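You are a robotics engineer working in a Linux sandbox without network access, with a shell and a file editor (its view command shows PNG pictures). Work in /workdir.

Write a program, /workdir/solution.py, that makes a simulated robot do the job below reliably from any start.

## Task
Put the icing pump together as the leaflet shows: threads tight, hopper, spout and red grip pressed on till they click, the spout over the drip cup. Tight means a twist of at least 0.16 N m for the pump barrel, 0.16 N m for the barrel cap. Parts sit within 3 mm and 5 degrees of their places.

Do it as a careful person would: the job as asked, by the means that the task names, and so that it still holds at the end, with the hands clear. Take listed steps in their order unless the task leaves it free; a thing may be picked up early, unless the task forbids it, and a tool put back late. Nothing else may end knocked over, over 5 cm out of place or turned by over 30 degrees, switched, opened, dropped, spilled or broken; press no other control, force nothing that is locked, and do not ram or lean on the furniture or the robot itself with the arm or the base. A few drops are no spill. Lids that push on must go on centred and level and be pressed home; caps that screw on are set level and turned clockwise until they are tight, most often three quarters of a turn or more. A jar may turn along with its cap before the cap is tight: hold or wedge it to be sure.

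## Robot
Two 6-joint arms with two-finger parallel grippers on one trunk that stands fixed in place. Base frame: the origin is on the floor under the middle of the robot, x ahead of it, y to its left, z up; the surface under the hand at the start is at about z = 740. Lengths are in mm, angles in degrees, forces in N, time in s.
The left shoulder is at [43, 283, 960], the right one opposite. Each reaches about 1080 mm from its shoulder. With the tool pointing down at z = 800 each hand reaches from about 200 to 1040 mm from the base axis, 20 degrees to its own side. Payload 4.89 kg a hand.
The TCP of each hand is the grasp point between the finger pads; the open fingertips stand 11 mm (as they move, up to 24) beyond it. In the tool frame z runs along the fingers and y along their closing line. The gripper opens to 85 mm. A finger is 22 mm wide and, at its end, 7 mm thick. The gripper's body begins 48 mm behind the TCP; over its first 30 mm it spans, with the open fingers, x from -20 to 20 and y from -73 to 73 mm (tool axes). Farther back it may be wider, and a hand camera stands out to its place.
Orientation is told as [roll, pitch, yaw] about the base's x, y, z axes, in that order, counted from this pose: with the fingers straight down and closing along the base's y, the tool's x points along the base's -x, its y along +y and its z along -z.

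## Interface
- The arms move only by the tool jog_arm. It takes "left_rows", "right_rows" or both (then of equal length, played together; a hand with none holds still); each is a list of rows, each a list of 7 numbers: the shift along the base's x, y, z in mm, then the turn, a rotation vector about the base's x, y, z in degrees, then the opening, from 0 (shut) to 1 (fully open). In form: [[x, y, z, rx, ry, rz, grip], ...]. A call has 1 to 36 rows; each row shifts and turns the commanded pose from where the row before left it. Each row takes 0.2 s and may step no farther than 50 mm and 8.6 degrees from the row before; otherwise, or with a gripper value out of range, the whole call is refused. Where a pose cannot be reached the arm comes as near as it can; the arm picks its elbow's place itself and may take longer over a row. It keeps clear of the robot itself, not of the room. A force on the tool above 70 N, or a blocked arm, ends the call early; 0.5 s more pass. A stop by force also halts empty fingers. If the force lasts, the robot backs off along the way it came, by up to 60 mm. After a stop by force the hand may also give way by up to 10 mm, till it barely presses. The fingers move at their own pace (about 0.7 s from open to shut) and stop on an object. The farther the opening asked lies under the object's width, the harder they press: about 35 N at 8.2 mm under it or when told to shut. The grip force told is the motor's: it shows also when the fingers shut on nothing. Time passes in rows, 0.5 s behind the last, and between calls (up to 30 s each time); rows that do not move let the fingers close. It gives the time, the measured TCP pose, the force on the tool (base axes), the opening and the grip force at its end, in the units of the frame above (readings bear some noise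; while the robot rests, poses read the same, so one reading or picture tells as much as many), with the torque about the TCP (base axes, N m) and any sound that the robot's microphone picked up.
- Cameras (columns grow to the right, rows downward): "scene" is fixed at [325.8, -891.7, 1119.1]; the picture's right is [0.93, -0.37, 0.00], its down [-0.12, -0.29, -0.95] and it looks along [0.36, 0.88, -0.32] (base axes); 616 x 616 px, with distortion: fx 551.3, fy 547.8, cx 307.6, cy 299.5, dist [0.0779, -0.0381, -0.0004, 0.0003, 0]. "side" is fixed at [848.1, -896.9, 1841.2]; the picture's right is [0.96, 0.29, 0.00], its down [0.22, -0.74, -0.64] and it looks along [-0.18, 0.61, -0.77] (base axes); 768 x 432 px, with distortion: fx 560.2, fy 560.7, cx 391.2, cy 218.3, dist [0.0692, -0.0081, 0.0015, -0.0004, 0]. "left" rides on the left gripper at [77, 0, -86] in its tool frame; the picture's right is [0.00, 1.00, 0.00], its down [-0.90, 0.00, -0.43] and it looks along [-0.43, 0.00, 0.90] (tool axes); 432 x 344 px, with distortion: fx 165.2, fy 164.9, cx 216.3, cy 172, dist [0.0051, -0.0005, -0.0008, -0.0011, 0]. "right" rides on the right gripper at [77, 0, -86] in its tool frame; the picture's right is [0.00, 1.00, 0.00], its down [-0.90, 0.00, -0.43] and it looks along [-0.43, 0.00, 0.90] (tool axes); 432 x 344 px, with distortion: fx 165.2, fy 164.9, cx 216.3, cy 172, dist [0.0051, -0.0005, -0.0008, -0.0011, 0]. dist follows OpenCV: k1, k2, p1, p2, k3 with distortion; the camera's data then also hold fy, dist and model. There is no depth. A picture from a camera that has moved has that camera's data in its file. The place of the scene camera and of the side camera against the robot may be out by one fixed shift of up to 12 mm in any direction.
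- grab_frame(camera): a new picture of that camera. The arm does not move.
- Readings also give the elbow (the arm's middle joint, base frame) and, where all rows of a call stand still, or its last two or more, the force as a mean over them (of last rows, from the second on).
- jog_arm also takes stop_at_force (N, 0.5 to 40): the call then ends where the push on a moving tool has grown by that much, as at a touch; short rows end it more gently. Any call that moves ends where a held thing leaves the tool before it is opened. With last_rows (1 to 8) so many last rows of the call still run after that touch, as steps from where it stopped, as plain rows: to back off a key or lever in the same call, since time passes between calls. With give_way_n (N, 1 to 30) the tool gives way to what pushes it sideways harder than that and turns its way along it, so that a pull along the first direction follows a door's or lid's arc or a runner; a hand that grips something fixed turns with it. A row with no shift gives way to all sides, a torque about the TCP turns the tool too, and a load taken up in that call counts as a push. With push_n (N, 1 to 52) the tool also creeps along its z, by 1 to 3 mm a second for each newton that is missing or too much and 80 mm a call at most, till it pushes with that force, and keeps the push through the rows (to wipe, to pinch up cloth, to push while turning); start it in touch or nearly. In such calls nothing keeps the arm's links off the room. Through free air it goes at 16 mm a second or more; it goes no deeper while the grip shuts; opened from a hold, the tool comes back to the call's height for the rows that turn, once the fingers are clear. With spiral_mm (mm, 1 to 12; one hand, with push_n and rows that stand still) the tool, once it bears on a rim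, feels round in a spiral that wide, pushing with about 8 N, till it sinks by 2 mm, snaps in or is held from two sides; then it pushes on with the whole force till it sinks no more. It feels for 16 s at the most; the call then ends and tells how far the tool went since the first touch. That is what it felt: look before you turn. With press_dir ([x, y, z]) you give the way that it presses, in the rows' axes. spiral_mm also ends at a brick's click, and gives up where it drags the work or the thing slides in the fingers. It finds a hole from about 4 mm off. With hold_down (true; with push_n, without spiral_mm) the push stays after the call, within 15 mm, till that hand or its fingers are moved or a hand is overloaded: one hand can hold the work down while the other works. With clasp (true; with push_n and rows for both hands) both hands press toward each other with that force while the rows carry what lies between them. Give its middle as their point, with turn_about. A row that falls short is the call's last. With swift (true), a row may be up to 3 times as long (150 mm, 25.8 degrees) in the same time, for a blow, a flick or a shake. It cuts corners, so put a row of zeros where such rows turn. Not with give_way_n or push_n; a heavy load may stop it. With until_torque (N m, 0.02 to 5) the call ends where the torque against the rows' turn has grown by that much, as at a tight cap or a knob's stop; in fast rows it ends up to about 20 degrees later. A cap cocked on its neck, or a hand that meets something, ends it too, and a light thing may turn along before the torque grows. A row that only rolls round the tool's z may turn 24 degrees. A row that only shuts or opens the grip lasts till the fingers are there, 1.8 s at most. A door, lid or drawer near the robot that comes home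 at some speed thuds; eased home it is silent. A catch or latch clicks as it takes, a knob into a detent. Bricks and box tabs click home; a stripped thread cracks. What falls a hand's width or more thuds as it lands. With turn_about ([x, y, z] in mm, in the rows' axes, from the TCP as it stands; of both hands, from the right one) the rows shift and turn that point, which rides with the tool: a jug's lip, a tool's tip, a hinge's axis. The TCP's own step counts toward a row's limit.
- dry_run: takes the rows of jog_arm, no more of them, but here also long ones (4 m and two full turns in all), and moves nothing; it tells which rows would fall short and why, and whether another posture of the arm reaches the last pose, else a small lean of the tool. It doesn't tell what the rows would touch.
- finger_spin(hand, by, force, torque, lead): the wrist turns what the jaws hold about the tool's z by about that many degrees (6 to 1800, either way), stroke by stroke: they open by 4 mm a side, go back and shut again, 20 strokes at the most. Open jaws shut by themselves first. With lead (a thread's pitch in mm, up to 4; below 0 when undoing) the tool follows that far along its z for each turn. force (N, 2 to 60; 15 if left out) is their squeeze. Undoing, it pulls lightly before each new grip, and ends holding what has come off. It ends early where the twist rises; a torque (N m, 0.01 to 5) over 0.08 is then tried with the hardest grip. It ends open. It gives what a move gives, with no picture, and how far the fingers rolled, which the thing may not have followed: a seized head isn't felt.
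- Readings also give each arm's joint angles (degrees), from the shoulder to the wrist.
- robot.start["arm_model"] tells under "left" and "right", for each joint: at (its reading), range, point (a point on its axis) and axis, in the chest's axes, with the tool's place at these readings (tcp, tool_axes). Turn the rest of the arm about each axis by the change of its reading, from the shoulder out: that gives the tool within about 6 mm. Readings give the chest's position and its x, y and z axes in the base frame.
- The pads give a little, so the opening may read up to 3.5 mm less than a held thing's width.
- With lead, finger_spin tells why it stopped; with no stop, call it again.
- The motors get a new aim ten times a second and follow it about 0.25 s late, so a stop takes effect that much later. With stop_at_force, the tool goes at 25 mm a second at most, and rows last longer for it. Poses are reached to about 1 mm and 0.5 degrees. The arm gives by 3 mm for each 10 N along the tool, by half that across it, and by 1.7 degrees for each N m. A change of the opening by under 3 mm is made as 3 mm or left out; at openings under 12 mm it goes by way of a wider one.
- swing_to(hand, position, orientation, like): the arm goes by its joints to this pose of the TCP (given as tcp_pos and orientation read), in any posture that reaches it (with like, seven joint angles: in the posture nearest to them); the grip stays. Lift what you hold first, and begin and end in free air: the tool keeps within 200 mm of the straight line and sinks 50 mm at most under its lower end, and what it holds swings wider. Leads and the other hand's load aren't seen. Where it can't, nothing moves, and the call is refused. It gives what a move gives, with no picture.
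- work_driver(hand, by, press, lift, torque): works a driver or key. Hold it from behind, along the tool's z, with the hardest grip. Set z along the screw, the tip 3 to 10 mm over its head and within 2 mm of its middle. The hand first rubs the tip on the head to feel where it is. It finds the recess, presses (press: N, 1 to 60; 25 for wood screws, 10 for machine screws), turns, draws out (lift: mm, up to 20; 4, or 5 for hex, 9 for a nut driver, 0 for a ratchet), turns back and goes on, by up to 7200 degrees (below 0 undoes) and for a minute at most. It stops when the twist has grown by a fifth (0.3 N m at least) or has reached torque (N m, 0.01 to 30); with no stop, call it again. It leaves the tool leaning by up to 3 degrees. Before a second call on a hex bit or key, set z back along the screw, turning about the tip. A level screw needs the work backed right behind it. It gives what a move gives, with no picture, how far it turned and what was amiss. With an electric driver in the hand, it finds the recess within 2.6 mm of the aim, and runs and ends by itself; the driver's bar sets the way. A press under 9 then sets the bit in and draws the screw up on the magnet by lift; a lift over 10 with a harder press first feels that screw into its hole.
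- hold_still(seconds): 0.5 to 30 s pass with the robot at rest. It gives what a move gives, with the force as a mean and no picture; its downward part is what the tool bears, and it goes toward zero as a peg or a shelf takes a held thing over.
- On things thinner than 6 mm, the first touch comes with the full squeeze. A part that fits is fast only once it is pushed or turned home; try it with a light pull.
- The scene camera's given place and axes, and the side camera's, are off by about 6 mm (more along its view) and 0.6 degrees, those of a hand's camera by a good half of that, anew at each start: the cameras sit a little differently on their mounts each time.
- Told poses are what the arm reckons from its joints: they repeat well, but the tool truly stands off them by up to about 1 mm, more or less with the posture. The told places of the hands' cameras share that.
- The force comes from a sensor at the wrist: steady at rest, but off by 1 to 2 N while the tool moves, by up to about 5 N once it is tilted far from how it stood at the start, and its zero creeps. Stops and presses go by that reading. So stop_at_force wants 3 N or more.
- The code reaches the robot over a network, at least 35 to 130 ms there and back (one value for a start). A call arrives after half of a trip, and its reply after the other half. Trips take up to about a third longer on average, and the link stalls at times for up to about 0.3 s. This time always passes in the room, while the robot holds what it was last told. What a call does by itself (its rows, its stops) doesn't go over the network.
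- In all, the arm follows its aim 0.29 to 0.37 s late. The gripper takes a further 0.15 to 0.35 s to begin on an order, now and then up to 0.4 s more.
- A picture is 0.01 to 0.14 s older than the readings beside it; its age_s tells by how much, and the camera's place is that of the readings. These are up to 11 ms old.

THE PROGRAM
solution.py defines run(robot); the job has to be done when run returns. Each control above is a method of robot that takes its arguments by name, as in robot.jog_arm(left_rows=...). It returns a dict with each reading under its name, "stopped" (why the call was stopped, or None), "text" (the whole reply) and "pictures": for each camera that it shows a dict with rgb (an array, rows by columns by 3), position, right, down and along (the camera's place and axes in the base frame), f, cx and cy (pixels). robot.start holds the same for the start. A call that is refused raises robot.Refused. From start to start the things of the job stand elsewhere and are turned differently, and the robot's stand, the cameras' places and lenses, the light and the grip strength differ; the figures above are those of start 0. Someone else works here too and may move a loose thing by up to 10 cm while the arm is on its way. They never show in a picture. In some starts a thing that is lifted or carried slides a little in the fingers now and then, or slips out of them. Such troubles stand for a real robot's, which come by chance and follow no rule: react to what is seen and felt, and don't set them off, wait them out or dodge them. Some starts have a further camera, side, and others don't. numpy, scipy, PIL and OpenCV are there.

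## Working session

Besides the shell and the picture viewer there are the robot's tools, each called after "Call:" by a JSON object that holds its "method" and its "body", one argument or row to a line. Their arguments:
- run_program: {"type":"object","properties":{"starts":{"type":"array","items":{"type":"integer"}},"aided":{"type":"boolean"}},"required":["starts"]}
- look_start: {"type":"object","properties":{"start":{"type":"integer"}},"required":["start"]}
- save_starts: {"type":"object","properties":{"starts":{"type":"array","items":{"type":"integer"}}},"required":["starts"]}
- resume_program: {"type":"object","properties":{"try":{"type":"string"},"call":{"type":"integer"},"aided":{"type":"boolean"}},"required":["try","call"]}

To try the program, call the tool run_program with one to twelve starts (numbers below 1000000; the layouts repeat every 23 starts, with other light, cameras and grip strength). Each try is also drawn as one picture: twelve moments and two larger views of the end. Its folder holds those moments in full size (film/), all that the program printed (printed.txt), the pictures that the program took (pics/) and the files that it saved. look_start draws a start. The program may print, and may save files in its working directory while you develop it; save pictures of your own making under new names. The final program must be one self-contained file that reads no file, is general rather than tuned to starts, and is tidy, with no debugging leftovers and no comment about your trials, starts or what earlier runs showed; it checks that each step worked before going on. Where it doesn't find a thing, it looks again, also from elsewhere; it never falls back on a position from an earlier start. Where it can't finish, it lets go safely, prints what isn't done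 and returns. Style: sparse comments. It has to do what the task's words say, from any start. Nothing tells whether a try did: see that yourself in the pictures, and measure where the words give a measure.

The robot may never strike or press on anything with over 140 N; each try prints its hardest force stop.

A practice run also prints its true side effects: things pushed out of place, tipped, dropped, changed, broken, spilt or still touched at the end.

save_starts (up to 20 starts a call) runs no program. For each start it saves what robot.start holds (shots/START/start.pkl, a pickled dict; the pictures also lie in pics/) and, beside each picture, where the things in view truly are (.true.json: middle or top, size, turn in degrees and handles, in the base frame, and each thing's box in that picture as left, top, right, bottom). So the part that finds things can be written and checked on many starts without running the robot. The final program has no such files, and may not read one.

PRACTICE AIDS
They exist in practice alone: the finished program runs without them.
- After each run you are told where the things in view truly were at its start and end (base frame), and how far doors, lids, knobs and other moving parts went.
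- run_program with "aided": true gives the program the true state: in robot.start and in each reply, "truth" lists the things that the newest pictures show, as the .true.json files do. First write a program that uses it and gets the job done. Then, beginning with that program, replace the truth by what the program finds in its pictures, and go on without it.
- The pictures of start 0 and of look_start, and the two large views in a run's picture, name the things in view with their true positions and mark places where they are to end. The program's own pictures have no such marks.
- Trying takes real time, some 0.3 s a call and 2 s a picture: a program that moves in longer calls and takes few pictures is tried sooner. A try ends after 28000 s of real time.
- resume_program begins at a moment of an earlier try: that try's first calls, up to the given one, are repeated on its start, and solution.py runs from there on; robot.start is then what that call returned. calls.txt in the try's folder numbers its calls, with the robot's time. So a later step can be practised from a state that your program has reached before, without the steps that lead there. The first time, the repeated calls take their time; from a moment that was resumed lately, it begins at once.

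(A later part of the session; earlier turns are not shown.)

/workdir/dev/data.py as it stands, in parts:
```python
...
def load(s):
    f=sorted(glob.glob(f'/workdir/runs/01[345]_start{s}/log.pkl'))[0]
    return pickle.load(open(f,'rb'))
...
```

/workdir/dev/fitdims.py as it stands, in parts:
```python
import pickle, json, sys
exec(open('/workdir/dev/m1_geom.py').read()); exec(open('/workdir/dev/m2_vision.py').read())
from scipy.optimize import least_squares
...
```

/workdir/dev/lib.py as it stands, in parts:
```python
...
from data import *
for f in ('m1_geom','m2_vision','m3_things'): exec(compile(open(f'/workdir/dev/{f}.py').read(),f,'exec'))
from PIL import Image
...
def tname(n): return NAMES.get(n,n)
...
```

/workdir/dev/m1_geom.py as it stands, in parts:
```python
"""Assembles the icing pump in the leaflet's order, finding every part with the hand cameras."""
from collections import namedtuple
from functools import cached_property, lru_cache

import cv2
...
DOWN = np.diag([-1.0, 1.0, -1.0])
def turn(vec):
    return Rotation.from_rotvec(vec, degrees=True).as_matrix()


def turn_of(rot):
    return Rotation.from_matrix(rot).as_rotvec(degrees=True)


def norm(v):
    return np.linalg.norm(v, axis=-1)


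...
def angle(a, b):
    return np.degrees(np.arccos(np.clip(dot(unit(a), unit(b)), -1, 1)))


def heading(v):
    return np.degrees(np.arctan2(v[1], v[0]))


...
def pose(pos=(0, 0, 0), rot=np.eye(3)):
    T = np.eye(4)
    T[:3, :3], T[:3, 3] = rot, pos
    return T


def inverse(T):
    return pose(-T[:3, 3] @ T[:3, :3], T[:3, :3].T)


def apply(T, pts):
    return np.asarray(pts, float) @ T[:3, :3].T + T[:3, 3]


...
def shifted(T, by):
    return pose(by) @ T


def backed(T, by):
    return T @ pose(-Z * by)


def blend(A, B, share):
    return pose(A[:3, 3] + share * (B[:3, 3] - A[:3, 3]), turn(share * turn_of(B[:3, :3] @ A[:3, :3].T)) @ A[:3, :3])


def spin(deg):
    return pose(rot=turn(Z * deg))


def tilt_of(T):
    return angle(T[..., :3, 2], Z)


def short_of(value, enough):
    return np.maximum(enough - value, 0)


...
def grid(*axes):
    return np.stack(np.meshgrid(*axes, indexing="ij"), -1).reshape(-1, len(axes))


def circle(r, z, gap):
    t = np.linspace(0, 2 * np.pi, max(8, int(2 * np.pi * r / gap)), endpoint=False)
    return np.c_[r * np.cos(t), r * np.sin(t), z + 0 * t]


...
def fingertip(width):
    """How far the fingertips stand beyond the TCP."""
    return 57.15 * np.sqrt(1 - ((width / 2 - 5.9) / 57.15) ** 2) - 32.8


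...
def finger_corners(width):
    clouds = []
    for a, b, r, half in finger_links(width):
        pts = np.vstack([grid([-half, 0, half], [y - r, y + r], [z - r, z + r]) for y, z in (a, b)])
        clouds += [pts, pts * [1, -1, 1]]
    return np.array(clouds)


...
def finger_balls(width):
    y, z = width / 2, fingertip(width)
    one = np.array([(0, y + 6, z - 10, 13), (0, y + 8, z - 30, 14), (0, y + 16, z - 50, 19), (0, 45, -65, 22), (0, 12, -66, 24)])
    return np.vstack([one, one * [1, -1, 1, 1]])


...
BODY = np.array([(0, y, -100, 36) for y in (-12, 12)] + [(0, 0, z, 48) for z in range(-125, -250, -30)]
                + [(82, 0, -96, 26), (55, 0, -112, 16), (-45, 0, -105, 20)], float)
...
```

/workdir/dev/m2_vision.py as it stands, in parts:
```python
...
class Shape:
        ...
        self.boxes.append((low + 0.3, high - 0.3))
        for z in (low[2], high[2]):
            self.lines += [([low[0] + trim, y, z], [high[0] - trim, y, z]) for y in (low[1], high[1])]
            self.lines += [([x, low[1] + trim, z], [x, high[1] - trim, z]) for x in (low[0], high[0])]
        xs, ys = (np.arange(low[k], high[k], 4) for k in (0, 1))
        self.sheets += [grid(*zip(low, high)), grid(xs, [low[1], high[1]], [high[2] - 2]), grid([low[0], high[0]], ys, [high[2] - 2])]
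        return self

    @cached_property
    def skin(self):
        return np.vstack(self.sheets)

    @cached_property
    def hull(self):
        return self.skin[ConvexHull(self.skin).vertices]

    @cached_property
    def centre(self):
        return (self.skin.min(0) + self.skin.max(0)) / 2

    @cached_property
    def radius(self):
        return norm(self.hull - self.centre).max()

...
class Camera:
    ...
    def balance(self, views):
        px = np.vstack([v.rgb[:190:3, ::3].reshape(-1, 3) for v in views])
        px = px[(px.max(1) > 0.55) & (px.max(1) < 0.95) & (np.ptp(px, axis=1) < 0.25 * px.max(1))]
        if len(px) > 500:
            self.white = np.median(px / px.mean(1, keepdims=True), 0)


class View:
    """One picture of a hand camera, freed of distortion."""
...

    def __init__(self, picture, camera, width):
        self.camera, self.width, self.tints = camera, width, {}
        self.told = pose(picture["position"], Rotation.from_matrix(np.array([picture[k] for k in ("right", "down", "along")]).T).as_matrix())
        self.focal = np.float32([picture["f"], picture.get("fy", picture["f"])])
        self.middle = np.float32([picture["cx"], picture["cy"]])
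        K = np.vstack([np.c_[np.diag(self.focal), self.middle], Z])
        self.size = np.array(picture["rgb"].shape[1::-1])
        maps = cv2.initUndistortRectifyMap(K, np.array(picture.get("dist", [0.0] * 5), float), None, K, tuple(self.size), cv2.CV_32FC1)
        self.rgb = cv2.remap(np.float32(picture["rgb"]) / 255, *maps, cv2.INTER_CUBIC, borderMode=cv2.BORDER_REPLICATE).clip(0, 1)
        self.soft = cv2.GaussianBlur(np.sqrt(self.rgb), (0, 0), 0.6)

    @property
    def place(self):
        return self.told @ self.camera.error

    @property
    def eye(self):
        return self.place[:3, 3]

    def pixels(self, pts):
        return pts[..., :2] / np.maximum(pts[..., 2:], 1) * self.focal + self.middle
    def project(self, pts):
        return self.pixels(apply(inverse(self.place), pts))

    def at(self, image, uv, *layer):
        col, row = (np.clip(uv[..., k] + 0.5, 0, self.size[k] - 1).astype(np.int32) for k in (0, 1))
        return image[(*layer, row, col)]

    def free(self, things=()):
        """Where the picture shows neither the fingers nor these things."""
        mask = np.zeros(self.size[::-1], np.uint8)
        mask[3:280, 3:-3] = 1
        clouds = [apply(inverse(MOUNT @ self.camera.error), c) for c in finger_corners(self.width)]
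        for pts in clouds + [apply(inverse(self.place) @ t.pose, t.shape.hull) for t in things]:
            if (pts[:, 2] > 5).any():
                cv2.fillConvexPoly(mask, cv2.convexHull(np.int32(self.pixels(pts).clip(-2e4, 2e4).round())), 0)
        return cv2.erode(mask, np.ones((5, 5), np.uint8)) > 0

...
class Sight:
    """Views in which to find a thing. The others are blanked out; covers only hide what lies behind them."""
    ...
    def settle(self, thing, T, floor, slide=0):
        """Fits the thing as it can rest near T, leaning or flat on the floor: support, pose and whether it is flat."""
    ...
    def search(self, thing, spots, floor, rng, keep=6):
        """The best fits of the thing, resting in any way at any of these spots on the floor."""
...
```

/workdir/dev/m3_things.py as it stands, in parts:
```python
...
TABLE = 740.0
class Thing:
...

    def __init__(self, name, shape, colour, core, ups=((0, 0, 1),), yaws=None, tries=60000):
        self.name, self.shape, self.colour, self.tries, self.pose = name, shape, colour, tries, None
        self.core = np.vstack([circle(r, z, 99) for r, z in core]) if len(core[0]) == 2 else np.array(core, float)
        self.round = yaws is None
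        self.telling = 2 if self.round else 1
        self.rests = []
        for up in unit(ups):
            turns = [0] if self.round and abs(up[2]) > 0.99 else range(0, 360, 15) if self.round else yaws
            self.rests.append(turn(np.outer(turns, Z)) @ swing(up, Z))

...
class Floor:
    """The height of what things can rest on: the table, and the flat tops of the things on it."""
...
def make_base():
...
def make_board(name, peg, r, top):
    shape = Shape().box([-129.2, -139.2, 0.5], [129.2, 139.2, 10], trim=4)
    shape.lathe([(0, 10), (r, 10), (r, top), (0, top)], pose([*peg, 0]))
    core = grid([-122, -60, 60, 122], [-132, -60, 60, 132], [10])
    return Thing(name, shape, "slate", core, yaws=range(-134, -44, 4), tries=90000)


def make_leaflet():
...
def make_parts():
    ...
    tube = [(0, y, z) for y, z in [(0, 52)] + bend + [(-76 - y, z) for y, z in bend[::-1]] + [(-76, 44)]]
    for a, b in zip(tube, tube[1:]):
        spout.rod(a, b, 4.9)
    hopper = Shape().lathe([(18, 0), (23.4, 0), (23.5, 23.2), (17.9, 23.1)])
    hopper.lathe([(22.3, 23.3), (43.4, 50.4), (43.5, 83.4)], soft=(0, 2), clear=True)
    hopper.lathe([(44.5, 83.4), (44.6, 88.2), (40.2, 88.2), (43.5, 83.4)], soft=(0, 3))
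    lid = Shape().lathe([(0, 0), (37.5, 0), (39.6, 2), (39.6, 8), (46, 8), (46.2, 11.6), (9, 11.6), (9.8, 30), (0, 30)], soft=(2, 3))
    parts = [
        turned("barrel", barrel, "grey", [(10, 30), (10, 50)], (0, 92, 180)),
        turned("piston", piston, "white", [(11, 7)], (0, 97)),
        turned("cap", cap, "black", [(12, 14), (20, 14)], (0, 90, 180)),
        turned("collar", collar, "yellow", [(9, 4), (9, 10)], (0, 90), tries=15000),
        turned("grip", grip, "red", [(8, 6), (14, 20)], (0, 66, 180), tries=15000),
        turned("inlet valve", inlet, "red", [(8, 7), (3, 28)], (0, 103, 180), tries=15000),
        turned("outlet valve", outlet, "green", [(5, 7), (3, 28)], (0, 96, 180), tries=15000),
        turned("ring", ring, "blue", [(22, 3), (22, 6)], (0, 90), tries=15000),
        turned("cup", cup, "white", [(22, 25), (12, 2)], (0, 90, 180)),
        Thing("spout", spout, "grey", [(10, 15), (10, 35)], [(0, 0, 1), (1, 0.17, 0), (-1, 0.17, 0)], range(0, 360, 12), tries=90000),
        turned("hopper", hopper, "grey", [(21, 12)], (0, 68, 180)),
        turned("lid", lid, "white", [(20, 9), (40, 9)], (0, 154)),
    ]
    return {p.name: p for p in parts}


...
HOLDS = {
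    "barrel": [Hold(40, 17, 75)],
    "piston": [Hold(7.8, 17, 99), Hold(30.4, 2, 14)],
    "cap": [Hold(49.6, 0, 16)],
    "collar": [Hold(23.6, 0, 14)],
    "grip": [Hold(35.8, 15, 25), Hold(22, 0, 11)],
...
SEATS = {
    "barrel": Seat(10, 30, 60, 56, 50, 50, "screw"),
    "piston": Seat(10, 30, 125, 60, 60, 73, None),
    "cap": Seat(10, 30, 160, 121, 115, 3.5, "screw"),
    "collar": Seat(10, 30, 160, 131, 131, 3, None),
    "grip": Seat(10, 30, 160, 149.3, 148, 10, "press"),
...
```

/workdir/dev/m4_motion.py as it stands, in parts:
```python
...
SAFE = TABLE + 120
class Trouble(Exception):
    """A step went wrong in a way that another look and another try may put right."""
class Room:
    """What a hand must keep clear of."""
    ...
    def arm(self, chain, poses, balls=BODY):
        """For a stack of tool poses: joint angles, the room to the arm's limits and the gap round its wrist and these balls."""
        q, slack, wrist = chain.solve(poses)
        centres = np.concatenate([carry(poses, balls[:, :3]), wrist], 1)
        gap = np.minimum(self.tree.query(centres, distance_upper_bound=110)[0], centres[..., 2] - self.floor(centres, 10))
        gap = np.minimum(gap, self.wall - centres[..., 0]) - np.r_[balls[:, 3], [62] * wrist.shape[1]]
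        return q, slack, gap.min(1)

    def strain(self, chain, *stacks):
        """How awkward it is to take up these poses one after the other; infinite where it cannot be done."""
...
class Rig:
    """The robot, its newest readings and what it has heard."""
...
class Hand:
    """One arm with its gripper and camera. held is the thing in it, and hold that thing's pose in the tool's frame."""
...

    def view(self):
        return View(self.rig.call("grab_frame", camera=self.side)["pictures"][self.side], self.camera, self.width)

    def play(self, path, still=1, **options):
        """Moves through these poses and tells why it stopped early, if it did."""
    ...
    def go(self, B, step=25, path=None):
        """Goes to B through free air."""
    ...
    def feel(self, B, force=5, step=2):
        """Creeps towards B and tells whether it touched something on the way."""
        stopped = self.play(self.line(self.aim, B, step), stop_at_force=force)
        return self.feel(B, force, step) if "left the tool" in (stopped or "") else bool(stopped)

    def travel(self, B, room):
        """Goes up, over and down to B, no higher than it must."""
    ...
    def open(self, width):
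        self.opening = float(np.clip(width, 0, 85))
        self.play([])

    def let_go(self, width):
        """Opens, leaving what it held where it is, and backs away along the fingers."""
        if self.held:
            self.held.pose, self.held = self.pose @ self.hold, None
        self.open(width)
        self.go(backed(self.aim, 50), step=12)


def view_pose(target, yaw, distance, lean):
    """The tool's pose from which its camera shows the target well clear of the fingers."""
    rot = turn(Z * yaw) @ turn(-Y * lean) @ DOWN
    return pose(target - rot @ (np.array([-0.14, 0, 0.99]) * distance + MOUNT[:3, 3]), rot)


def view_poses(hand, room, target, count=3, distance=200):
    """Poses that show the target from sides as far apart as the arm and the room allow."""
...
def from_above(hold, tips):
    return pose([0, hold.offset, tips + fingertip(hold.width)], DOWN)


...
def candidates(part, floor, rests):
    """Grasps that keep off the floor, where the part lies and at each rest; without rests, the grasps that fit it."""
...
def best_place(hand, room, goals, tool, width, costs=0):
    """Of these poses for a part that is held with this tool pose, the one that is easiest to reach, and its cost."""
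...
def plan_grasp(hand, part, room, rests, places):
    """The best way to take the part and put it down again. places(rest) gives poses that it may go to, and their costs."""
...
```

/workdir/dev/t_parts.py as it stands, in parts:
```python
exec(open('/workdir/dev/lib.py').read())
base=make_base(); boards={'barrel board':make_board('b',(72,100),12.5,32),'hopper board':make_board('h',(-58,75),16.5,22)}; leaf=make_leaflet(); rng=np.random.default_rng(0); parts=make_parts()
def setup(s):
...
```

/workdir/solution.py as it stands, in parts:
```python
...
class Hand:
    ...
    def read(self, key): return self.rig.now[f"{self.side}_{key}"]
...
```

```bash
cd /workdir && cat > dev/m5_job.py <<'E'


# ---------------------------------------------------------------- finding things

FLAT = (9, 9, 0.01, 0.01, 0.01, 5)
SEARCH_ORDER = ("ring", "collar", "outlet valve", "grip", "inlet valve", "cap", "lid", "hopper", "cup", "piston", "barrel", "spout")


class Bench:
    """Both hands, and where the things on the table are."""

    def __init__(self, robot):
        self.rig, self.rng = Rig(robot), np.random.default_rng(0)
        self.hands = [Hand(self.rig, side) for side in ("right", "left")]
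        self.base, self.leaflet, self.parts = make_base(), make_leaflet(), make_parts()
        self.boards = [make_board("barrel board", (72, 100), 12.5, 32), make_board("hopper board", (-58, 75), 16.5, 22)]
        self.floor = Floor([self.base, *self.boards])
        self.fitted, self.base_seen_by = {}, None

    def things(self, *but):
        but += tuple(hand.held for hand in self.hands)
        return [t for t in (self.base, self.leaflet, *self.boards, *self.parts.values()) if t.pose is not None and t not in but]

    def room(self, *but):
        return Room(self.things(*but), self.floor, np.inf if self.leaflet.pose is None else self.leaflet.pose[0, 3] + 100)

    def park(self, hand):
        T = pose([450, hand.sign * 550, 1050], DOWN)
        if norm(hand.aim[:3, 3] - T[:3, 3]) > 20:
            hand.travel(T, self.room())

    def use(self, hand):
        self.park(self.hands[hand is self.hands[0]])

    def look_from(self, hand, poses):
        """A view from each of these poses, or from above it where something is in the way."""
        self.use(hand)
        room, views = self.room(), []
        if not hand.held and hand.opening < 85:
            hand.open(85)
        for T in poses:
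            higher = np.array([shifted(T, Z * rise) for rise in range(0, 120, 20)])
            _, slack, gap = room.arm(hand.chain, higher, np.vstack([BODY, finger_balls(85)]))
            for T in higher[(slack > 2) & (gap > 25)][:1]:
                hand.travel(T, room)
                views.append(hand.view())
        return views

    def sweep(self, hand, shift=(0, 0)):
        """Views of this hand's half of the table."""
        stops = [(590, y, -90) for y in (40, 200, 360, 520)] + [(810, y, 90) for y in (550, 390, 230, 70)]
        return self.look_from(hand, [pose([x + shift[0], hand.sign * (y + shift[1]), 925], turn(Z * hand.sign * yaw) @ DOWN) for x, y, yaw in stops])

    def sweep_far(self, hand):
        x = min(self.leaflet.pose[0, 3] - 80, 890)
        return self.look_from(hand, [pose([x, hand.sign * y, 915], DOWN) for y in (130, 310, 490)])

    def inspect(self, hand, point, *but):
        self.use(hand)
        return self.look_from(hand, view_poses(hand, self.room(*but), point))

    def spots(self, low, high, step=4, off=()):
        """Places on the floor, other than those that the things in off stand on."""
        spots = grid(np.arange(low[0], high[0], step), np.arange(low[1], high[1], step), [TABLE])
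        for thing in off:
            sides = ConvexHull(apply(thing.pose, thing.shape.hull)[:, :2]).equations
            spots = spots[(spots[:, :2] @ sides[:, :2].T + sides[:, 2]).max(1) > 0]
        spots[:, 2] = self.floor(spots)
        return spots

    def find_flat(self, thing, sight, low, high):
        """Finds the base, a board or the leaflet, which all stand level on the table."""
        spots = grid(np.arange(low[0], high[0], 6), np.arange(low[1], high[1], 6), [TABLE])
        support, T, _ = sight.search(thing, spots, Floor([]), self.rng, keep=3)[0]
        dbg("flat", thing, T, support)
        if support < 0.2:
            raise Trouble(f"the {thing.name} is not to be seen")
        return sight.fit(thing, pose([*T[:2, 3], TABLE], turn(Z * heading(T[:3, 0]))), FLAT)

    def survey(self, shift):
        """Finds everything, and sets each camera right against the base."""
        views = {hand: self.sweep(hand, shift) for hand in self.hands}
        for hand in self.hands:
            hand.camera.balance(views[hand])
        everywhere = Sight(sum(views.values(), []))
        self.base.pose = self.find_flat(self.base, everywhere, (420, -300), (880, 350))
        self.leaflet.pose = self.find_flat(self.leaflet, everywhere, (860, -250), (1130, 280))
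        for hand in self.hands[::-1]:
            ahead, middle = heading(self.base.middle - hand.chain.points[0]), self.base.middle
            ways = ((150, 0), (75, 20), (0, 0), (-75, 20), (-150, 10))
            views[hand] += self.sweep_far(hand)
            views[hand] += self.look_from(hand, [view_pose(middle, ahead + hand.sign * yaw, 200, lean) for yaw, lean in ways])
            sight = Sight([v for v in views[hand] if norm(v.eye - self.base.pose[:3, 3]) < 380])
            T = sight.fit(self.base, self.base.pose, FLAT, (3, 3), slide=12, camera=hand.camera)
            self.base.pose = sight.fit(self.base, T, FLAT, (3, 3, 2, 2, 1.5, 1.5, 1.5), slide=4, camera=hand.camera)
            self.base_seen_by = hand
            dbg("calibrated", self.base, self.base.pose, sight.support(self.base, self.base.pose), hand.camera.error[:3, 3], turn_of(hand.camera.error[:3, :3]))
        views = sum(views.values(), [])
        sight = Sight(views, [self.base])
        self.leaflet.pose = sight.fit(self.leaflet, self.leaflet.pose, FLAT, slide=6)
        for board, (low, high) in zip(self.boards, ((-580, 30), (70, 620))):
            board.pose = self.find_flat(board, sight, (500, low), (920, high))
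        for name in SEARCH_ORDER:
            self.parts[name].pose = self.guesses(self.parts[name], views)[0]

    def guesses(self, part, views):
        """Where on the whole table the part may be, the likeliest pose first."""
        others = self.things(part, self.leaflet, *self.boards)
        spots = self.spots((400, -700), (1060, 700), off=[self.leaflet, self.base])
        fits = Sight(views, others).search(part, spots, self.floor, self.rng)
        dbg("guess", part, fits[0][1], [round(f[0], 2) for f in fits])
        places = np.array([apply(T, part.shape.centre) for _, T, _ in fits])
        return [T for i, (_, T, _) in enumerate(fits) if (norm(places[:i] - places[i]) > 40).all()]

    def sight(self, views, thing):
        near = [t for t in self.things(thing, self.leaflet, *self.boards) if norm(t.middle - thing.middle) < 110 + t.shape.radius]
        held = [hand for hand in self.hands if hand.held]
        for hand in held:
            hand.held.pose = hand.pose @ hand.hold
        sight = Sight([], covers=near)
        sight.views = [(v, v.free(in_hand=[(hand.held, hand.hold) for hand in held])) for v in views]
        return sight

    def track(self, part, views, thorough=True, doubt=1.0):
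        """Updates the part's pose from close views, if it is found within a hand's breadth of where it was."""
        sight, middle = self.sight(views, part), part.middle
        fits = [sight.settle(part, part.pose, self.floor, slide=3)]
        if thorough or fits[0][0] < part.sure:
            if self.floor(middle[None])[0] > TABLE + 12:
                T = sight.fit(part, part.pose, slide=5)
                fits.append((sight.support(part, T), T, False))
            spots = self.spots(middle - 130, middle + 130, off=self.things(part, self.base, *self.boards))
            fits += sight.search(part, spots, self.floor, self.rng, keep=4)
            best = max(fits, key=lambda f: f[0])[1]
            fits.append(sight.settle(part, best @ pose(part.shape.centre, DOWN) @ pose(-part.shape.centre), self.floor))
        support, T, flat = max(fits, key=lambda f: f[0])
        dbg("track" if thorough else "neighbour", part, T, [round(f[0], 2) for f in fits], flat)
        if support < part.sure * doubt:
            return False
        part.pose, part.flat = T @ pose(2 * part.shape.centre, DOWN) if part.reversible and T[2, 2] < 0 else T, flat
        return True

    def locate(self, hand, part, doubt=1.0):
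        """Measures the part from close by, and checks on its neighbours. Gives the views, or None if it is gone."""
        for _ in range(3):
            middle = part.middle
            views = self.inspect(hand, middle, part)
            if not views or not self.track(part, views, doubt=doubt):
                return None
            if norm(part.middle - middle) < 30:
                for other in self.parts.values():
                    seen = sum(v.at(v.free(), v.project(other.middle)) for v in views)
                    if other is not part and other not in self.fitted and norm(other.middle - middle) < 170 and seen > 1:
                        self.track(other, views, thorough=False)
                return views

    def hunt(self, part, doubt):
        """Looks over the whole table for a part that is not where it was."""
        last, views = part.pose, []
        for hand in self.hands:
            views += self.sweep(hand, self.rng.uniform((-70, -30), (0, 30))) + self.sweep_far(hand)
        for T in self.guesses(part, views)[:3]:
            part.pose = T
            if self.locate(self.hand_for(part), part, doubt):
                return
        part.pose = last
        raise Trouble(f"the {part.name} is not to be seen")

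    def hand_for(self, part):
        return max(self.hands, key=lambda hand: hand.sign * part.middle[1] + 120 * (hand is self.base_seen_by))

    def put_base(self, T):
        self.base.pose = T
        for part, on_base in self.fitted.items():
            part.pose = T @ on_base

    def locate_base(self, hand):
        """Measures the base with this hand's own camera, since the two arms differ a little."""
        for _ in range(3):
            middle = self.base.middle
            sight = self.sight(self.inspect(hand, middle + Z * 10, self.base), self.base)
            T = sight.fit(self.base, self.base.pose, FLAT, (3, 2, 1.5, 1.5), slide=3)
            dbg("base", self.base, T, sight.support(self.base, T), (T - self.base.pose)[:2, 3])
            if sight.support(self.base, T) < 0.35:
                T = self.find_flat(self.base, sight, middle - 140, middle + 140)
            self.put_base(T)
            self.base_seen_by = hand
            if norm(self.base.middle - middle) < 10:
                return

    def base_is_steady(self, view):
        sight = self.sight([view], self.base)
        T = sight.fit(self.base, self.base.pose, FLAT, (3, 2, 1.5, 1.5), slide=3)
        moved = norm(apply(T, self.base.shape.hull) - apply(self.base.pose, self.base.shape.hull)).max()
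        dbg("hover base", self.base, T, sight.support(self.base, T), (T - self.base.pose)[:2, 3], moved)
        return moved < 2.5 and sight.support(self.base, T) > 0.2

    def check_hold(self, hand, view):
        """Sees whether the held part has slid in the fingers, and by how much."""
        part, T, sight = hand.held, hand.pose @ hand.hold, Sight([view])
        fits = [sight.fit(part, T, (4, 0.05, 4, 0.05, 5, 0.05), (3, 2, 1.5, 1.5), slide, hand.pose[:3, :3]) for slide in (0, 10)]
        support, U = max(((sight.support(part, U), U) for U in fits), key=lambda f: f[0])
        moved = norm(apply(U, part.shape.hull) - apply(T, part.shape.hull)).max()
        dbg("in hand", part, U, sight.support(part, T), support, (U - T)[:3, 3] @ hand.pose[:3, :3], turn_of(U[:3, :3] @ T[:3, :3].T) @ hand.pose[:3, :3], moved)
        if moved > 1.5 and support > max(0.15, 1.4 * sight.support(part, T)):
            hand.hold = inverse(hand.pose) @ U
            dbg("SLID")


# ---------------------------------------------------------------- the job

TWIST = 0.3
PRESSES = {"grip": (30, 0), "hopper": (88, 75)}  # the height of the face to press on, and the fingers' opening


class Job(Bench):
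    def on_seat(self, part, height):
        seat = SEATS[part.name]
        return self.base.pose @ pose([seat.x, seat.y, height])

    def seat_poses(self, part, height):
        return np.array([self.on_seat(part, height) @ spin(yaw) for yaw in (range(0, 360, 15) if part.round else [0])])

    def work_spots(self, hand, part):
        """Level places in easy reach with room for the part all round, and what speaks against each."""
        reach = part.shape.radius + 12
        spots = self.spots((440, -520), (821, 521), 20)
        spots = spots[(hand.sign * spots[:, 1] > -60) & (spots[:, 2] < TABLE + 12)]
        spots = spots[(self.floor(spots[:, None] + circle(reach, 0, 8)) == spots[:, 2:]).all(1)]
        points = self.room(part).points
        free = cKDTree(points[points[:, 2] > TABLE + 12, :2]).query(spots[:, :2])[0] - reach
        costs = short_of(free, 90) / 8 + norm(spots - part.middle) / 120 + short_of(spots[:, 0], 480) / 30
        taken = []
        for i in np.argsort(costs):
            if free[i] > 15 and len(taken) < 10 and (norm(spots[taken] - spots[i]) > 55).all():
                taken.append(i)
        return spots[taken], costs[taken]

    def resting_places(self, hand, part, room, lying=False):
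        """A function that gives the poses in which the part can be put down in a given rest, and their costs."""
        spots, costs = self.work_spots(hand, part)
        stands = np.array([pose(spot) @ spin(yaw) for spot in spots for yaw in range(0, 360, 30)]).reshape(-1, 4, 4)
        costs = np.repeat(costs, 12)

        def places(rest):
            goals = stands @ pose(-apply(rest, part.shape.centre) * [1, 1, 0]) @ rest
            if not lying:
                return goals, costs
            top_end = pose(part.shape.centre + Z * 20, turn(np.cross(Z, rest[2, :3]) * 45) @ DOWN)
            return goals, costs + np.minimum(30, np.min([room.strain(hand.chain, goals @ top_end @ spin(a)) for a in range(0, 360, 45)], 0))
        return places

    def plan(self, hand, part):
        """A grasp that takes the part to its seat; else one that stands it up; else one that lays it down more handily."""
        room, seats = self.room(part), self.seat_poses(part, SEATS[part.name].rest)
        grasp = plan_grasp(hand, part, room, None, lambda _: (seats, 0))
        grasp = grasp or plan_grasp(hand, part, room, [np.eye(4)], self.resting_places(hand, part, room))
        return grasp or plan_grasp(hand, part, room, part.lying, self.resting_places(hand, part, room, lying=True))

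    def pick(self, hand, part, grasp, views, trusting):
        hand.open(grasp.opening)
        hand.travel(backed(part.pose @ grasp.tool, 50), self.room())
        view = hand.view()
        sight = self.sight([view], part)
        T = sight.fit(part, part.pose, FLAT if part.flat else (3, 3, 0.5, 1, 1, 2), (3, 2, 1.5, 1.5), slide=2)
        moved = norm(apply(T, part.shape.centre) - part.middle)
        dbg("pre-grasp", part, T, sight.support(part, T), (T - part.pose)[:3, 3])
        if moved < 3 and sight.support(part, T) > 0.12:
            part.pose = blend(part.pose, T, 0.5) if part.flat else self.sight(views + [view], part).fit(part, part.pose, reaches=(1.5, 1.5))
        elif not trusting:
            raise Trouble("it has moved")
        T = part.pose @ grasp.tool
        if hand.feel(backed(T, 12), 6, step=5) or hand.feel(T, 6):
            if norm(hand.pose[:3, 3] - T[:3, 3]) > 2.5:
                raise Trouble("the fingers met something")
            hand.go(backed(hand.aim, 1.5))
        hand.open(grasp.hold.squeeze)
        dbg("gripped", hand.width, hand.rig.now[hand.side + "_grip_force"])
        if not max(grasp.hold.width - 3.5, grasp.hold.squeeze + 1.5, 2) < hand.width < grasp.hold.width + 4.5:
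            hand.open(max(grasp.opening, hand.width + 8))
            raise Trouble("the grip missed")
        off = inverse(hand.pose) @ T
        hand.held, hand.gripped = part, hand.width
        hand.hold = pose(off[:3, 3] * [1, 0, 1], turn(turn_of(off[:3, :3]) * Y)) @ inverse(grasp.tool)
        if hand.feel(shifted(hand.aim, Z * 10), 14, step=4):
            hand.let_go(grasp.opening)
            raise Trouble("it is stuck")
        hand.go(shifted(hand.aim, Z * 35), step=12)

    def set_down(self, hand, goal):
        hand.travel(shifted(goal @ inverse(hand.hold), Z * 40), self.room())
        self.check_hold(hand, hand.view())
        T = goal @ inverse(hand.hold)
        hand.feel(shifted(T, Z * 8), step=5) or hand.feel(shifted(T, -Z * 5), step=1.5)
        dbg("set down", hand.held, hand.pose @ hand.hold, (hand.pose - T)[:3, 3])
        hand.let_go(hand.gripped + 11)

    def fetch(self, part, attempt):
        """Takes the part so that it can be fitted, putting it down and taking it anew if need be."""
        doubt, hand = 0.85 ** (attempt // 2), self.hand_for(part)
        for _ in range(6):
            if self.base_seen_by is not hand:
                self.locate_base(hand)
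            middle, views = part.middle, self.locate(hand, part, doubt)
            if not views:
                self.hunt(part, doubt)
                hand = self.hand_for(part)
                continue
            grasp = self.plan(hand, part)
            dbg("plan", hand.side, grasp and (round(grasp.cost, 1), grasp.hold, grasp.opening, grasp.seats, angle(grasp.tool[:3, 2], -Z), tilt_of(part.pose @ grasp.tool), grasp.goal[:3, 3], tilt_of(grasp.goal)))
            if not grasp:
                hand = self.hands[hand is self.hands[0]]
                continue
            self.pick(hand, part, grasp, views, trusting=attempt > 1 and norm(part.middle - middle) < 1.5)
            if grasp.seats:
                return hand, heading((inverse(self.base.pose) @ grasp.goal)[:3, 0])
            self.set_down(hand, grasp.goal)
        raise Trouble("there is no way to take it")

    def insert(self, hand, part, yaw):
        """Lowers the held part on to its seat, feeling round for it if it does not go in."""
        seat = SEATS[part.name]

        def tool(height):
            return self.on_seat(part, height) @ spin(yaw) @ inverse(hand.hold)

        def left():
            return (hand.pose @ hand.hold)[2, 3] - TABLE - seat.rest

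        for attempt in range(3):
            hand.travel(tool(seat.clear + 22), self.room())
            view = hand.view()
            if not self.base_is_steady(view):
                self.locate_base(hand)
                hand.travel(tool(seat.clear + 22), self.room())
                view = hand.view()
            self.check_hold(hand, view)
            hand.go(tool(seat.clear + 7), step=6)
            hand.feel(tool(seat.rest - 4))
            dbg("down", left(), (inverse(tool(seat.rest) @ hand.hold) @ hand.pose @ hand.hold)[:2, 3])
            if left() > 1.8:
                stopped = hand.play([], 3, push_n=8, spiral_mm=4, press_dir=[0, 0, -1])
                hand.go(shifted(hand.aim, Z * 3))
                hand.feel(shifted(hand.aim, -Z * (left() + 4)))
                dbg("SPIRAL", stopped, left(), (inverse(tool(seat.rest) @ hand.hold) @ hand.pose @ hand.hold)[:2, 3])
            if left() < (1.8, 2.5, 6)[attempt]:
                return
            hand.go(shifted(hand.aim, Z * (seat.clear + 22 - seat.rest - left())), step=6)
        raise Trouble("it does not go on")

    def screw(self, hand, part, yaw):
        """Screws the part down from a fresh grip on its axis, until the twist says that it is tight."""
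        seat, hold = SEATS[part.name], HOLDS[part.name][0]
        part.pose, hand.held = self.on_seat(part, seat.rest), None
        hand.open(hold.width + 10)
        T = part.pose @ from_above(hold, seat.tips)
        hand.go(T @ spin(heading(hand.aim[:3, 0] @ T[:3, :3])), step=3)
        rolled, tight = 0, False
        for _ in range(2):
            if not tight:
                reply = hand.spin(1300, TWIST)
                rolled, tight = rolled + reply["fingers rolled"], "twist" in (reply["stopped"] or "")
                dbg("spun", reply["stopped"], rolled, hand.pose[2, 3] - T[2, 3], hand.width)
        hand.let_go(hold.width + 12)
        if not tight or rolled < 600:
            if not (tight and self.sits(hand, part)):
                raise Trouble("the thread did not take")

    def push(self, hand, snaps):
        for force in (24, 32, 40):
            if self.rig.snaps == snaps:
                hand.play([], 7, push_n=force, press_dir=[0, 0, -1])
                dbg("pushed", force, self.rig.snaps, hand.pose[2, 3], hand.width)
        if "clicked" and self.rig.snaps == snaps:
            raise Trouble("it did not click")

    def press(self, hand, part, snaps):
        """Presses the part home with the fingertips, straight along its axis."""
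        height, opening = PRESSES[part.name]
        tool = pose(Z * (height + fingertip(opening)), DOWN)
        seats = self.seat_poses(part, SEATS[part.name].rest)
        goal = best_place(hand, self.room(part), seats, tool, opening, angle((seats @ tool)[:, :3, 0], hand.aim[:3, 0]) / 60)[1]
        if goal is None:
            raise Trouble("there is no room to press it")
        hand.travel(backed(goal @ tool, 35), self.room())
        hand.open(opening)
        hand.feel(backed(goal @ tool, 6), step=5) or hand.feel(backed(goal @ tool, -4))
        dbg("touch", (hand.pose - goal @ tool)[:3, 3])
        if abs(hand.pose[2, 3] - (goal @ tool)[2, 3]) > 3.5:
            raise Trouble("it is not where it should be pressed")
        self.push(hand, snaps)
        hand.go(backed(hand.aim, 40), step=12)

    def sits(self, hand, part):
        """Whether the part is seen in its place: from where the hand is, or else from all round."""
        home = part.pose = self.on_seat(part, SEATS[part.name].home)
        for again in (False, True):
            sight = self.sight(self.inspect(hand, part.middle, part) if again else [hand.view()], part)
            T = sight.fit(part, home, (3, 3, 3, 4, 4, 5) if again else (0.5, 0.5, 3, 1, 1, 5), (3, 2, 1.5, 1.5), slide=3)
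            off, lean = norm(apply(T, part.shape.centre) - part.middle), max(tilt_of(T), angle(T[:3, 0], home[:3, 0]) * (not part.round))
            dbg("sits", part, T, again, sight.support(part, T), (inverse(home) @ T)[:3, 3], off, lean)
            if sight.support(part, T) > 0.5 * part.sure and off < 2.5 and lean < 4.5:
                return True
        return False

    def fit(self, part, attempt, snaps):
        seat = SEATS[part.name]
        hand, yaw = self.fetch(part, attempt)
        self.insert(hand, part, yaw)
        if seat.fixing == "screw":
            self.screw(hand, part, yaw)
        elif seat.fixing == "press" and part.name not in PRESSES:
            self.push(hand, snaps)
            hand.feel(shifted(hand.aim, Z * 6), 8)
        if hand.held:
            hand.let_go(hand.gripped + 11)
        if part.name in PRESSES:
            self.press(hand, part, snaps)
        if not self.sits(hand, part) and not seat.fixing:
            raise Trouble("it is not in its place")
        self.fitted[part] = inverse(self.base.pose) @ part.pose

    def free_hands(self):
        """After trouble: backs off, and stands down whatever is still held."""
        for hand in self.hands:
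            with suppress(Trouble):
                if hand.held:
                    hand.go(shifted(hand.aim, Z * 30), step=8)
                    room, part = self.room(), hand.held
                    rest = min([np.eye(4)] + part.lying, key=lambda r: angle(r[2, :3], (hand.pose @ hand.hold)[2, :3]))
                    goals, costs = self.resting_places(hand, part, room)(rest)
                    goal = best_place(hand, room, goals, inverse(hand.hold), hand.gripped + 10, costs)[1]
                    if goal is not None:
                        self.set_down(hand, goal)
            with suppress(Trouble):
                if hand.held:
                    hand.feel(shifted(hand.aim, Z * (TABLE - hand.aim[2, 3])), step=5)
                    hand.let_go(hand.gripped + 11)
                elif hand.pose[2, 3] < SAFE + 80:
                    hand.go(backed(hand.aim, 40), step=10)

    def persist(self, what, step, attempts):
        for attempt in range(attempts):
            try:
                step(attempt)
                return True
            except Trouble as trouble:
                print(f"{what}: {trouble}")
                self.free_hands()
        return False

    def assemble(self):
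        """Fits the parts in order, and gives the names of those that are not done."""
        todo = list(SEATS)
        if self.persist("looking round", lambda attempt: self.survey((-30 * attempt, 25 * attempt)), 3):
            while todo:
                part, snaps = self.parts[todo[0]], self.rig.snaps
                dbg("=====", part.name)
                if not self.persist(part.name, lambda attempt: self.fit(part, attempt, snaps), 8):
                    break
                todo.pop(0)
        for hand in self.hands:
            self.persist("clearing the hands", lambda _: self.park(hand), 2)
        return todo


def run(robot):
    todo = Job(robot).assemble()
    print("Not done: " + ", ".join(todo) if todo else "The pump is assembled.")
E
python - <<'E'
s=open('/workdir/dev/m1_geom.py').read()
s=s.replace("from collections import namedtuple\n","from collections import namedtuple\nfrom contextlib import suppress\n")
open('/workdir/dev/m1_geom.py','w').write(s)
s=open('/workdir/dev/m2_vision.py').read()
s=s.replace('''    def free(self, things=()):
        """Where the picture shows neither the fingers nor these things."""''','''    def free(self, things=()):
        """Where the picture shows neither the fingers, nor what they hold, nor these things."""''')
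s=s.replace('''for c in finger_corners(self.width)]''','''for c in [*finger_corners(self.width), *self.held]]''')
s=s.replace('''    def __init__(self, picture, camera, width):
        self.camera, self.width, self.tints = camera, width, {}''','''    def __init__(self, picture, camera, width, held=()):
        self.camera, self.width, self.held, self.tints = camera, width, held, {}''')
open('/workdir/dev/m2_vision.py','w').write(s)
s=open('/workdir/dev/m4_motion.py').read()
s=s.replace('''    def view(self):
        return View(self.rig.call("grab_frame", camera=self.side)["pictures"][self.side], self.camera, self.width)
''','''    def view(self):
        picture = self.rig.call("grab_frame", camera=self.side)["pictures"][self.side]
        return View(picture, self.camera, self.width, [apply(self.hold, self.held.shape.hull)] if self.held else [])
''')
s=s.replace('''    def let_go(self''','''    def spin(self, by, torque):
        reply = self.rig.call("finger_spin", hand=self.side, by=by, force=20, torque=torque, lead=2 * np.sign(by).item())
        self.aim, self.opening = self.pose, min(self.width, 85.0)
        return reply

    def let_go(self''')
open('/workdir/dev/m4_motion.py','w').write(s)
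s=open('/workdir/dev/m5_job.py').read()
a=s.index("        held = [hand for hand in self.hands if hand.held]"); b=s.index("    def track(self")
s=s[:a]+"        return Sight(views, covers=near)\n\n"+s[b:]
s=s.replace('''        part, T, sight = hand.held, hand.pose @ hand.hold, Sight([view])
''','''        view.held = []
        part, T, sight = hand.held, hand.pose @ hand.hold, Sight([view])
''')
s=s.replace('if "clicked" and self.rig','if self.rig')
open('/workdir/dev/m5_job.py','w').write(s)
s=open('/workdir/dev/m3_things.py').read()
s=s.replace('''    def __init__(self, name, shape, colour, core, ups=((0, 0, 1),), yaws=None, tries=60000):
        self.name, self.shape, self.colour, self.tries, self.pose = name, shape, colour, tries, None
''','''    def __init__(self, name, shape, colour, core, ups=((0, 0, 1),), yaws=None, tries=60000, sure=0.35, reversible=False):
        self.name, self.shape, self.colour, self.tries, self.sure, self.reversible = name, shape, colour, tries, sure, reversible
        self.pose, self.flat = None, False
''')
s=s.replace('''    @property
    def middle(self):''','''    @cached_property
    def lying(self):
        """Its poses on its side, on a floor at height 0."""
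        poses = [pose(rot=rots[0]) @ spin(a) for rots in self.rests if abs(rots[0][2, 2]) < 0.7 for a in (0, 180)[:1 + self.round]]
        return [shifted(T, -Z * apply(T, self.shape.hull)[:, 2].min()) for T in poses]

    @property
    def middle(self):''')
s=s.replace('(0, 92, 180)),','(0, 92, 180), sure=0.25),').replace('(0, 90), tries=15000)','(0, 90), tries=15000, reversible=True)').replace('range(0, 360, 12), tries=90000)','range(0, 360, 12), 90000, 0.25)').replace('(0, 68, 180))','(0, 68, 180), sure=0.27)').replace('(0, 154))','(0, 154), sure=0.25)')
open('/workdir/dev/m3_things.py','w').write(s)
E
cat > dev/tail.py <<'E'


import pickle, time, traceback
np.set_printoptions(precision=2, suppress=True, linewidth=250)
TN = {'barrel': 'pump barrel', 'cap': 'barrel cap', 'collar': 'stroke collar', 'grip': 'plunger grip', 'ring': 'gasket ring', 'cup': 'drip cup', 'lid': 'hopper lid', 'base': 'pump base', 'leaflet': 'pump leaflet'}
DEV = dict(job=None, truth={}, calls=0, log=[], pics=0)
def fmt(a):
    if isinstance(a, (float, np.floating)): return '%.2f' % a
    if isinstance(a, (list, tuple)): return '[' + ' '.join(fmt(b) for b in a) + ']'
    return str(a)
def dbg(tag, *a):
    a = list(a); job = DEV['job']
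    if len(a) > 1 and isinstance(a[0], Thing):
        th, T = a[:2]; c = apply(T, [0, -32.5, 39.5] if th.name == 'spout' else th.shape.centre)
        s = '%s %s t%.0f' % (th.name, c.round(1), tilt_of(T)); t = DEV['truth'].get(TN.get(th.name, th.name))
        if t: s += ' {err %s %.0f}' % ((c - t['centre']).round(1), tilt_of(T) - t['tilt'])
        DEV['log'].append(dict(kind='est', tag=tag, name=th.name, T=T, pics=DEV['pics'], truth=t))
        a[:2] = [s]
    print('  [%d p%d %.0fs]' % (DEV['calls'], DEV['pics'], job.rig.now['time_s'] if job else 0), tag, *[fmt(b) for b in a], flush=True)
_call = Rig.call
def call(self, control, **args):
    DEV['calls'] += 1
    r = _call(self, control, **args)
    for t in r.get('truth') or []: DEV['truth'][t['name']] = t
    if r.get('heard'): dbg('heard', r['heard'])
    if r.get('stopped') and 'changed by as much' not in r['stopped'] and control == 'jog_arm': dbg('stopped', r['stopped'][:150])
    for k in r:
        if 'out of reach' in k: dbg('REACH', k)
    return r
Rig.call = call
def view(self):
    r = self.rig.call("grab_frame", camera=self.side); p = r["pictures"][self.side]; job = DEV['job']; DEV['pics'] += 1
    pic = {k: v for k, v in p.items() if k != 'rgb'}; pic['png'] = cv2.imencode('.png', p['rgb'])[1]
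    DEV['log'].append(dict(kind='pic', n=DEV['pics'], call=DEV['calls'], side=self.side, pic=pic, tool=self.pose, width=self.width, held=self.held and self.held.name, hold=self.hold,
                           error=self.camera.error, white=self.camera.white, poses={t.name: t.pose for t in job.things()}, fitted=[t.name for t in job.fitted], truth=r.get('truth')))
    return View(p, self.camera, self.width, [apply(self.hold, self.held.shape.hull)] if self.held else [])
Hand.view = view
def run(robot):
    job = DEV['job'] = Job(robot)
    try:
        todo = job.assemble()
        print("Not done: " + ", ".join(todo) if todo else "The pump is assembled.", 'cpu %.0f' % time.process_time())
    except Exception:
        print(traceback.format_exc())
    pickle.dump(dict(log=DEV['log'], start={k: v for k, v in robot.start.items() if k != 'pictures'}), open('log.pkl', 'wb'))
E
cat > dev/build.py <<'E'
import sys,re
src=''.join(open(f'/workdir/dev/{m}.py').read() for m in ('m1_geom','m2_vision','m3_things','m4_motion','m5_job'))
if 'final' in sys.argv: src=''.join(l for l in src.splitlines(True) if not l.lstrip().startswith('dbg('))
else: src+=open('/workdir/dev/tail.py').read()
compile(src,'solution.py','exec')
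open('/workdir/solution.py','w').write(src); print(len(src.splitlines()),'lines')
E
sed -i "s/for f in ('m1_geom','m2_vision','m3_things')/for f in ('m1_geom','m2_vision','m3_things','m4_motion','m5_job','tail')/" dev/lib.py
python dev/build.py
cat > dev/t_plan.py <<'E'
"""kinematic dry test of the planner on the cached layouts"""
exec(open('/workdir/dev/lib.py').read())
class Mock:
    class Refused(Exception): pass
    def __init__(s,start): s.start=start; s.now=dict(start); s.T={}; s.rows=0
    def jog_arm(s,**k):
        for side in('left','right'):
            for r in k.get(side+'_rows',[]):
                assert norm(np.array(r[:3]))<=50 and norm(np.array(r[3:6]))<=8.6 and 0<=r[6]<=1,r
                R=turn(r[3:6])@Rotation.from_euler('xyz',s.now[side+'_orientation'],degrees=True).as_matrix()
                s.now[side+'_orientation']=Rotation.from_matrix(R).as_euler('xyz',degrees=True); s.now[side+'_tcp_pos']=np.array(s.now[side+'_tcp_pos'])+r[:3]; s.rows+=1
                h=[h for h in job.hands if h.side==side][0]
                s.now[side+'_width']=h.gripped if h.held else r[6]*85
        s.now['stopped']=None; return s.now
def load_job(s):
    global job
    d=load(s); job=Job(Mock(d['start'])); c=pickle.load(open(f'/workdir/tmp/cal{s}.pkl','rb')); F=pickle.load(open(f'/workdir/tmp/fix{s}.pkl','rb')); P=pickle.load(open(f'/workdir/tmp/parts{s}.pkl','rb'))
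    job.base.pose=c['right'][1]; job.leaflet.pose=F['leaflet']
    for b in job.boards: b.pose=F[b.name]
    for n,p in job.parts.items():
        T=P[n][0][1]; t=d['truth'][tname(n)]
        if p.reversible and T[2,2]<0: T=T@pose(2*p.shape.centre,DOWN)
        c=apply(T,[0,-32.5,39.5] if n=='spout' else p.shape.centre)
        if norm(c-t['centre'])>8:
            print('  fix',n); T=p.lying[0]; c=apply(T,[0,-32.5,39.5] if n=='spout' else p.shape.centre); T=shifted(T,t['centre']-c)
        p.pose=T
    return job
if __name__=='__main__':
  for s in map(int,sys.argv[1:]):
    job=load_job(s); line=f'{s}:'; t0=time.process_time()
    for n in SEATS:
        p=job.parts[n]; hand=job.hand_for(p); job.base_seen_by=hand; line+=f' {n[:4]}'
        try:
            for k in range(4):
                job.use(hand); room=job.room(); V=view_poses(hand,job.room(p),p.middle)
                if len(V)<3: line+=f'(views {len(V)})'
                hand.open(85)
                for T in V: hand.travel(T,room)
                g=job.plan(hand,p)
                if not g: line+=' NONE!'; break
                hand.open(g.opening); T=p.pose@g.tool; hand.travel(backed(T,50),room); hand.go(T); hand.held,hand.hold,hand.gripped=p,inverse(g.tool),g.hold.width; hand.go(shifted(T,Z*45))
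                if g.seats:
                    if g.cost>0: line+=f'[{g.cost:.0f}]'
                    hand.travel(shifted(g.goal@g.tool,Z*(SEATS[n].clear+22-SEATS[n].rest)),job.room()); hand.go(g.goal@g.tool); hand.let_go(g.hold.width+10); break
                line+=f'[{g.cost:.0f} w{g.hold.width:.0f} {180-tilt_of(T):.0f}/{180-tilt_of(g.goal@g.tool):.0f}{" LIE" if tilt_of(g.goal)>9 else ""}]'
                hand.travel(shifted(g.goal@g.tool,Z*40),job.room()); hand.go(g.goal@g.tool); hand.let_go(g.hold.width+10)
        except Trouble as e: line+=f' TROUBLE({k}) {e}'; hand.held=None; hand.go(shifted(hand.aim,Z*50))
        p.pose=job.on_seat(p,SEATS[n].home)
    print(line,f'rows {job.rig.robot.rows} t {time.process_time()-t0:.0f}',flush=True)
E
python dev/t_plan.py 0 24 43
```

```text
1538 lines
0: barr[-4 w40 42/50] pist cap coll[5] grip inle outl ring cup spou[1 w36 36/55] hopp lid rows 2015 t 15
24: barr[2 w40 36/60] pist cap coll[-4 w24 4/5 LIE][-9 w24 0/0 LIE][-9 w24 0/0 LIE][-9 w24 0/0 LIE] grip inle outl ring cup spou[10 w36 32/60] hopp lid rows 2331 t 16
43: barr[1 w40 37/55] pist cap coll[1] grip NONE! inle outl ring cup spou[-4 w36 1/10 LIE][-5 w36 45/45] hopp lid rows 2015 t 20
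```

```bash
cd /workdir && cat > tmp/d1.py <<'E'
import sys; sys.argv=sys.argv[:1]
exec(open('/workdir/dev/t_plan.py').read())
job=load_job(24); p=job.parts['collar']; hand=job.hand_for(p); print(p.pose, job.floor(p.middle[None]))
f=candidates(p,job.floor,[np.eye(4)]); print(len(f)); 
for c in f[:8]: print(c[0], angle(c[1][:3,2],-Z), 180-tilt_of(p.pose@c[1]))
job=load_job(43); p=job.parts['grip']; print(p.pose,[ (tilt_of(r),r[2,3]) for r in p.lying])
f=candidates(p,job.floor,p.lying); print(len(f)); 
for c in f[:8]: print(c[0], angle(c[1][:3,2],-Z), 180-tilt_of(p.pose@c[1]))
E
python tmp/d1.py; grep -n "grip" tmp/truth.txt | awk '{print $10,$11,$12}' | sort | uniq -c | sort -rn | head -30; grep "plunger grip" tmp/truth.txt | sed -n 21p
```

```text
[[   0.06    0.11   -0.99  572.23]
 [  -0.62   -0.77   -0.12 -405.58]
 [  -0.78    0.62    0.02  751.88]
 [   0.      0.      0.      1.  ]] [740.]
0
[[  -0.97   -0.25   -0.    671.15]
 [  -0.25    0.97   -0.   -525.04]
 [   0.     -0.     -1.    769.99]
 [   0.      0.      0.      1.  ]] [(np.float64(65.99999999999999), np.float64(9.95540310547038)), (np.float64(65.99999999999999), np.float64(10.049000034068609))]
384
4.5257531521874625 125.00000000000001 54.999897058391
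4.525753769542182 125.00000000000001 54.99990056604561
4.525753769542187 125.00000000000001 54.99990056604561
4.525755579533 125.00000000000001 54.999910849967705
4.525755579533001 125.00000000000001 54.999910849967705
4.5257584588074975 125.00000000000001 54.99992720932259
4.525758458807501 125.00000000000001 54.99992720932259
4.525762211141725 125.00000000000001 54.99994852924405
      1 90.0 0 [750.0,
      1 9.0 0 [740.0,
      1 75.0 0 [740.0,
      1 68.0 180 [740.0,
      1 67.0 0 [740.0,
      1 64.0 0 [740.0,
      1 63.0 0 [750.0,
      1 47.0 0 [740.0,
      1 41.0 0 [740.0,
      1 173.0 0 [740.0,
      1 159.0 0 [750.0,
      1 130.0 0 [750.0,
      1 121.0 0 [740.0,
      1 104.0 0 [740.0,
      1 -81.0 0 [740.0,
      1 -64.0 0 [740.0,
      1 -43.0 0 [740.0,
      1 -19.0 0 [750.0,
      1 -110.0 0 [740.0,
      1 -107.0 0 [740.0,
      1 -106.0 0 [750.0,
      1 -100.0 0 [740.0,
      1 -10.0 0 [750.0,
  plunger grip   [672.0, -525.0, 755.0] [36.0, 36.0, 30.0] 68.0 180 [740.0, 770.0] 
```

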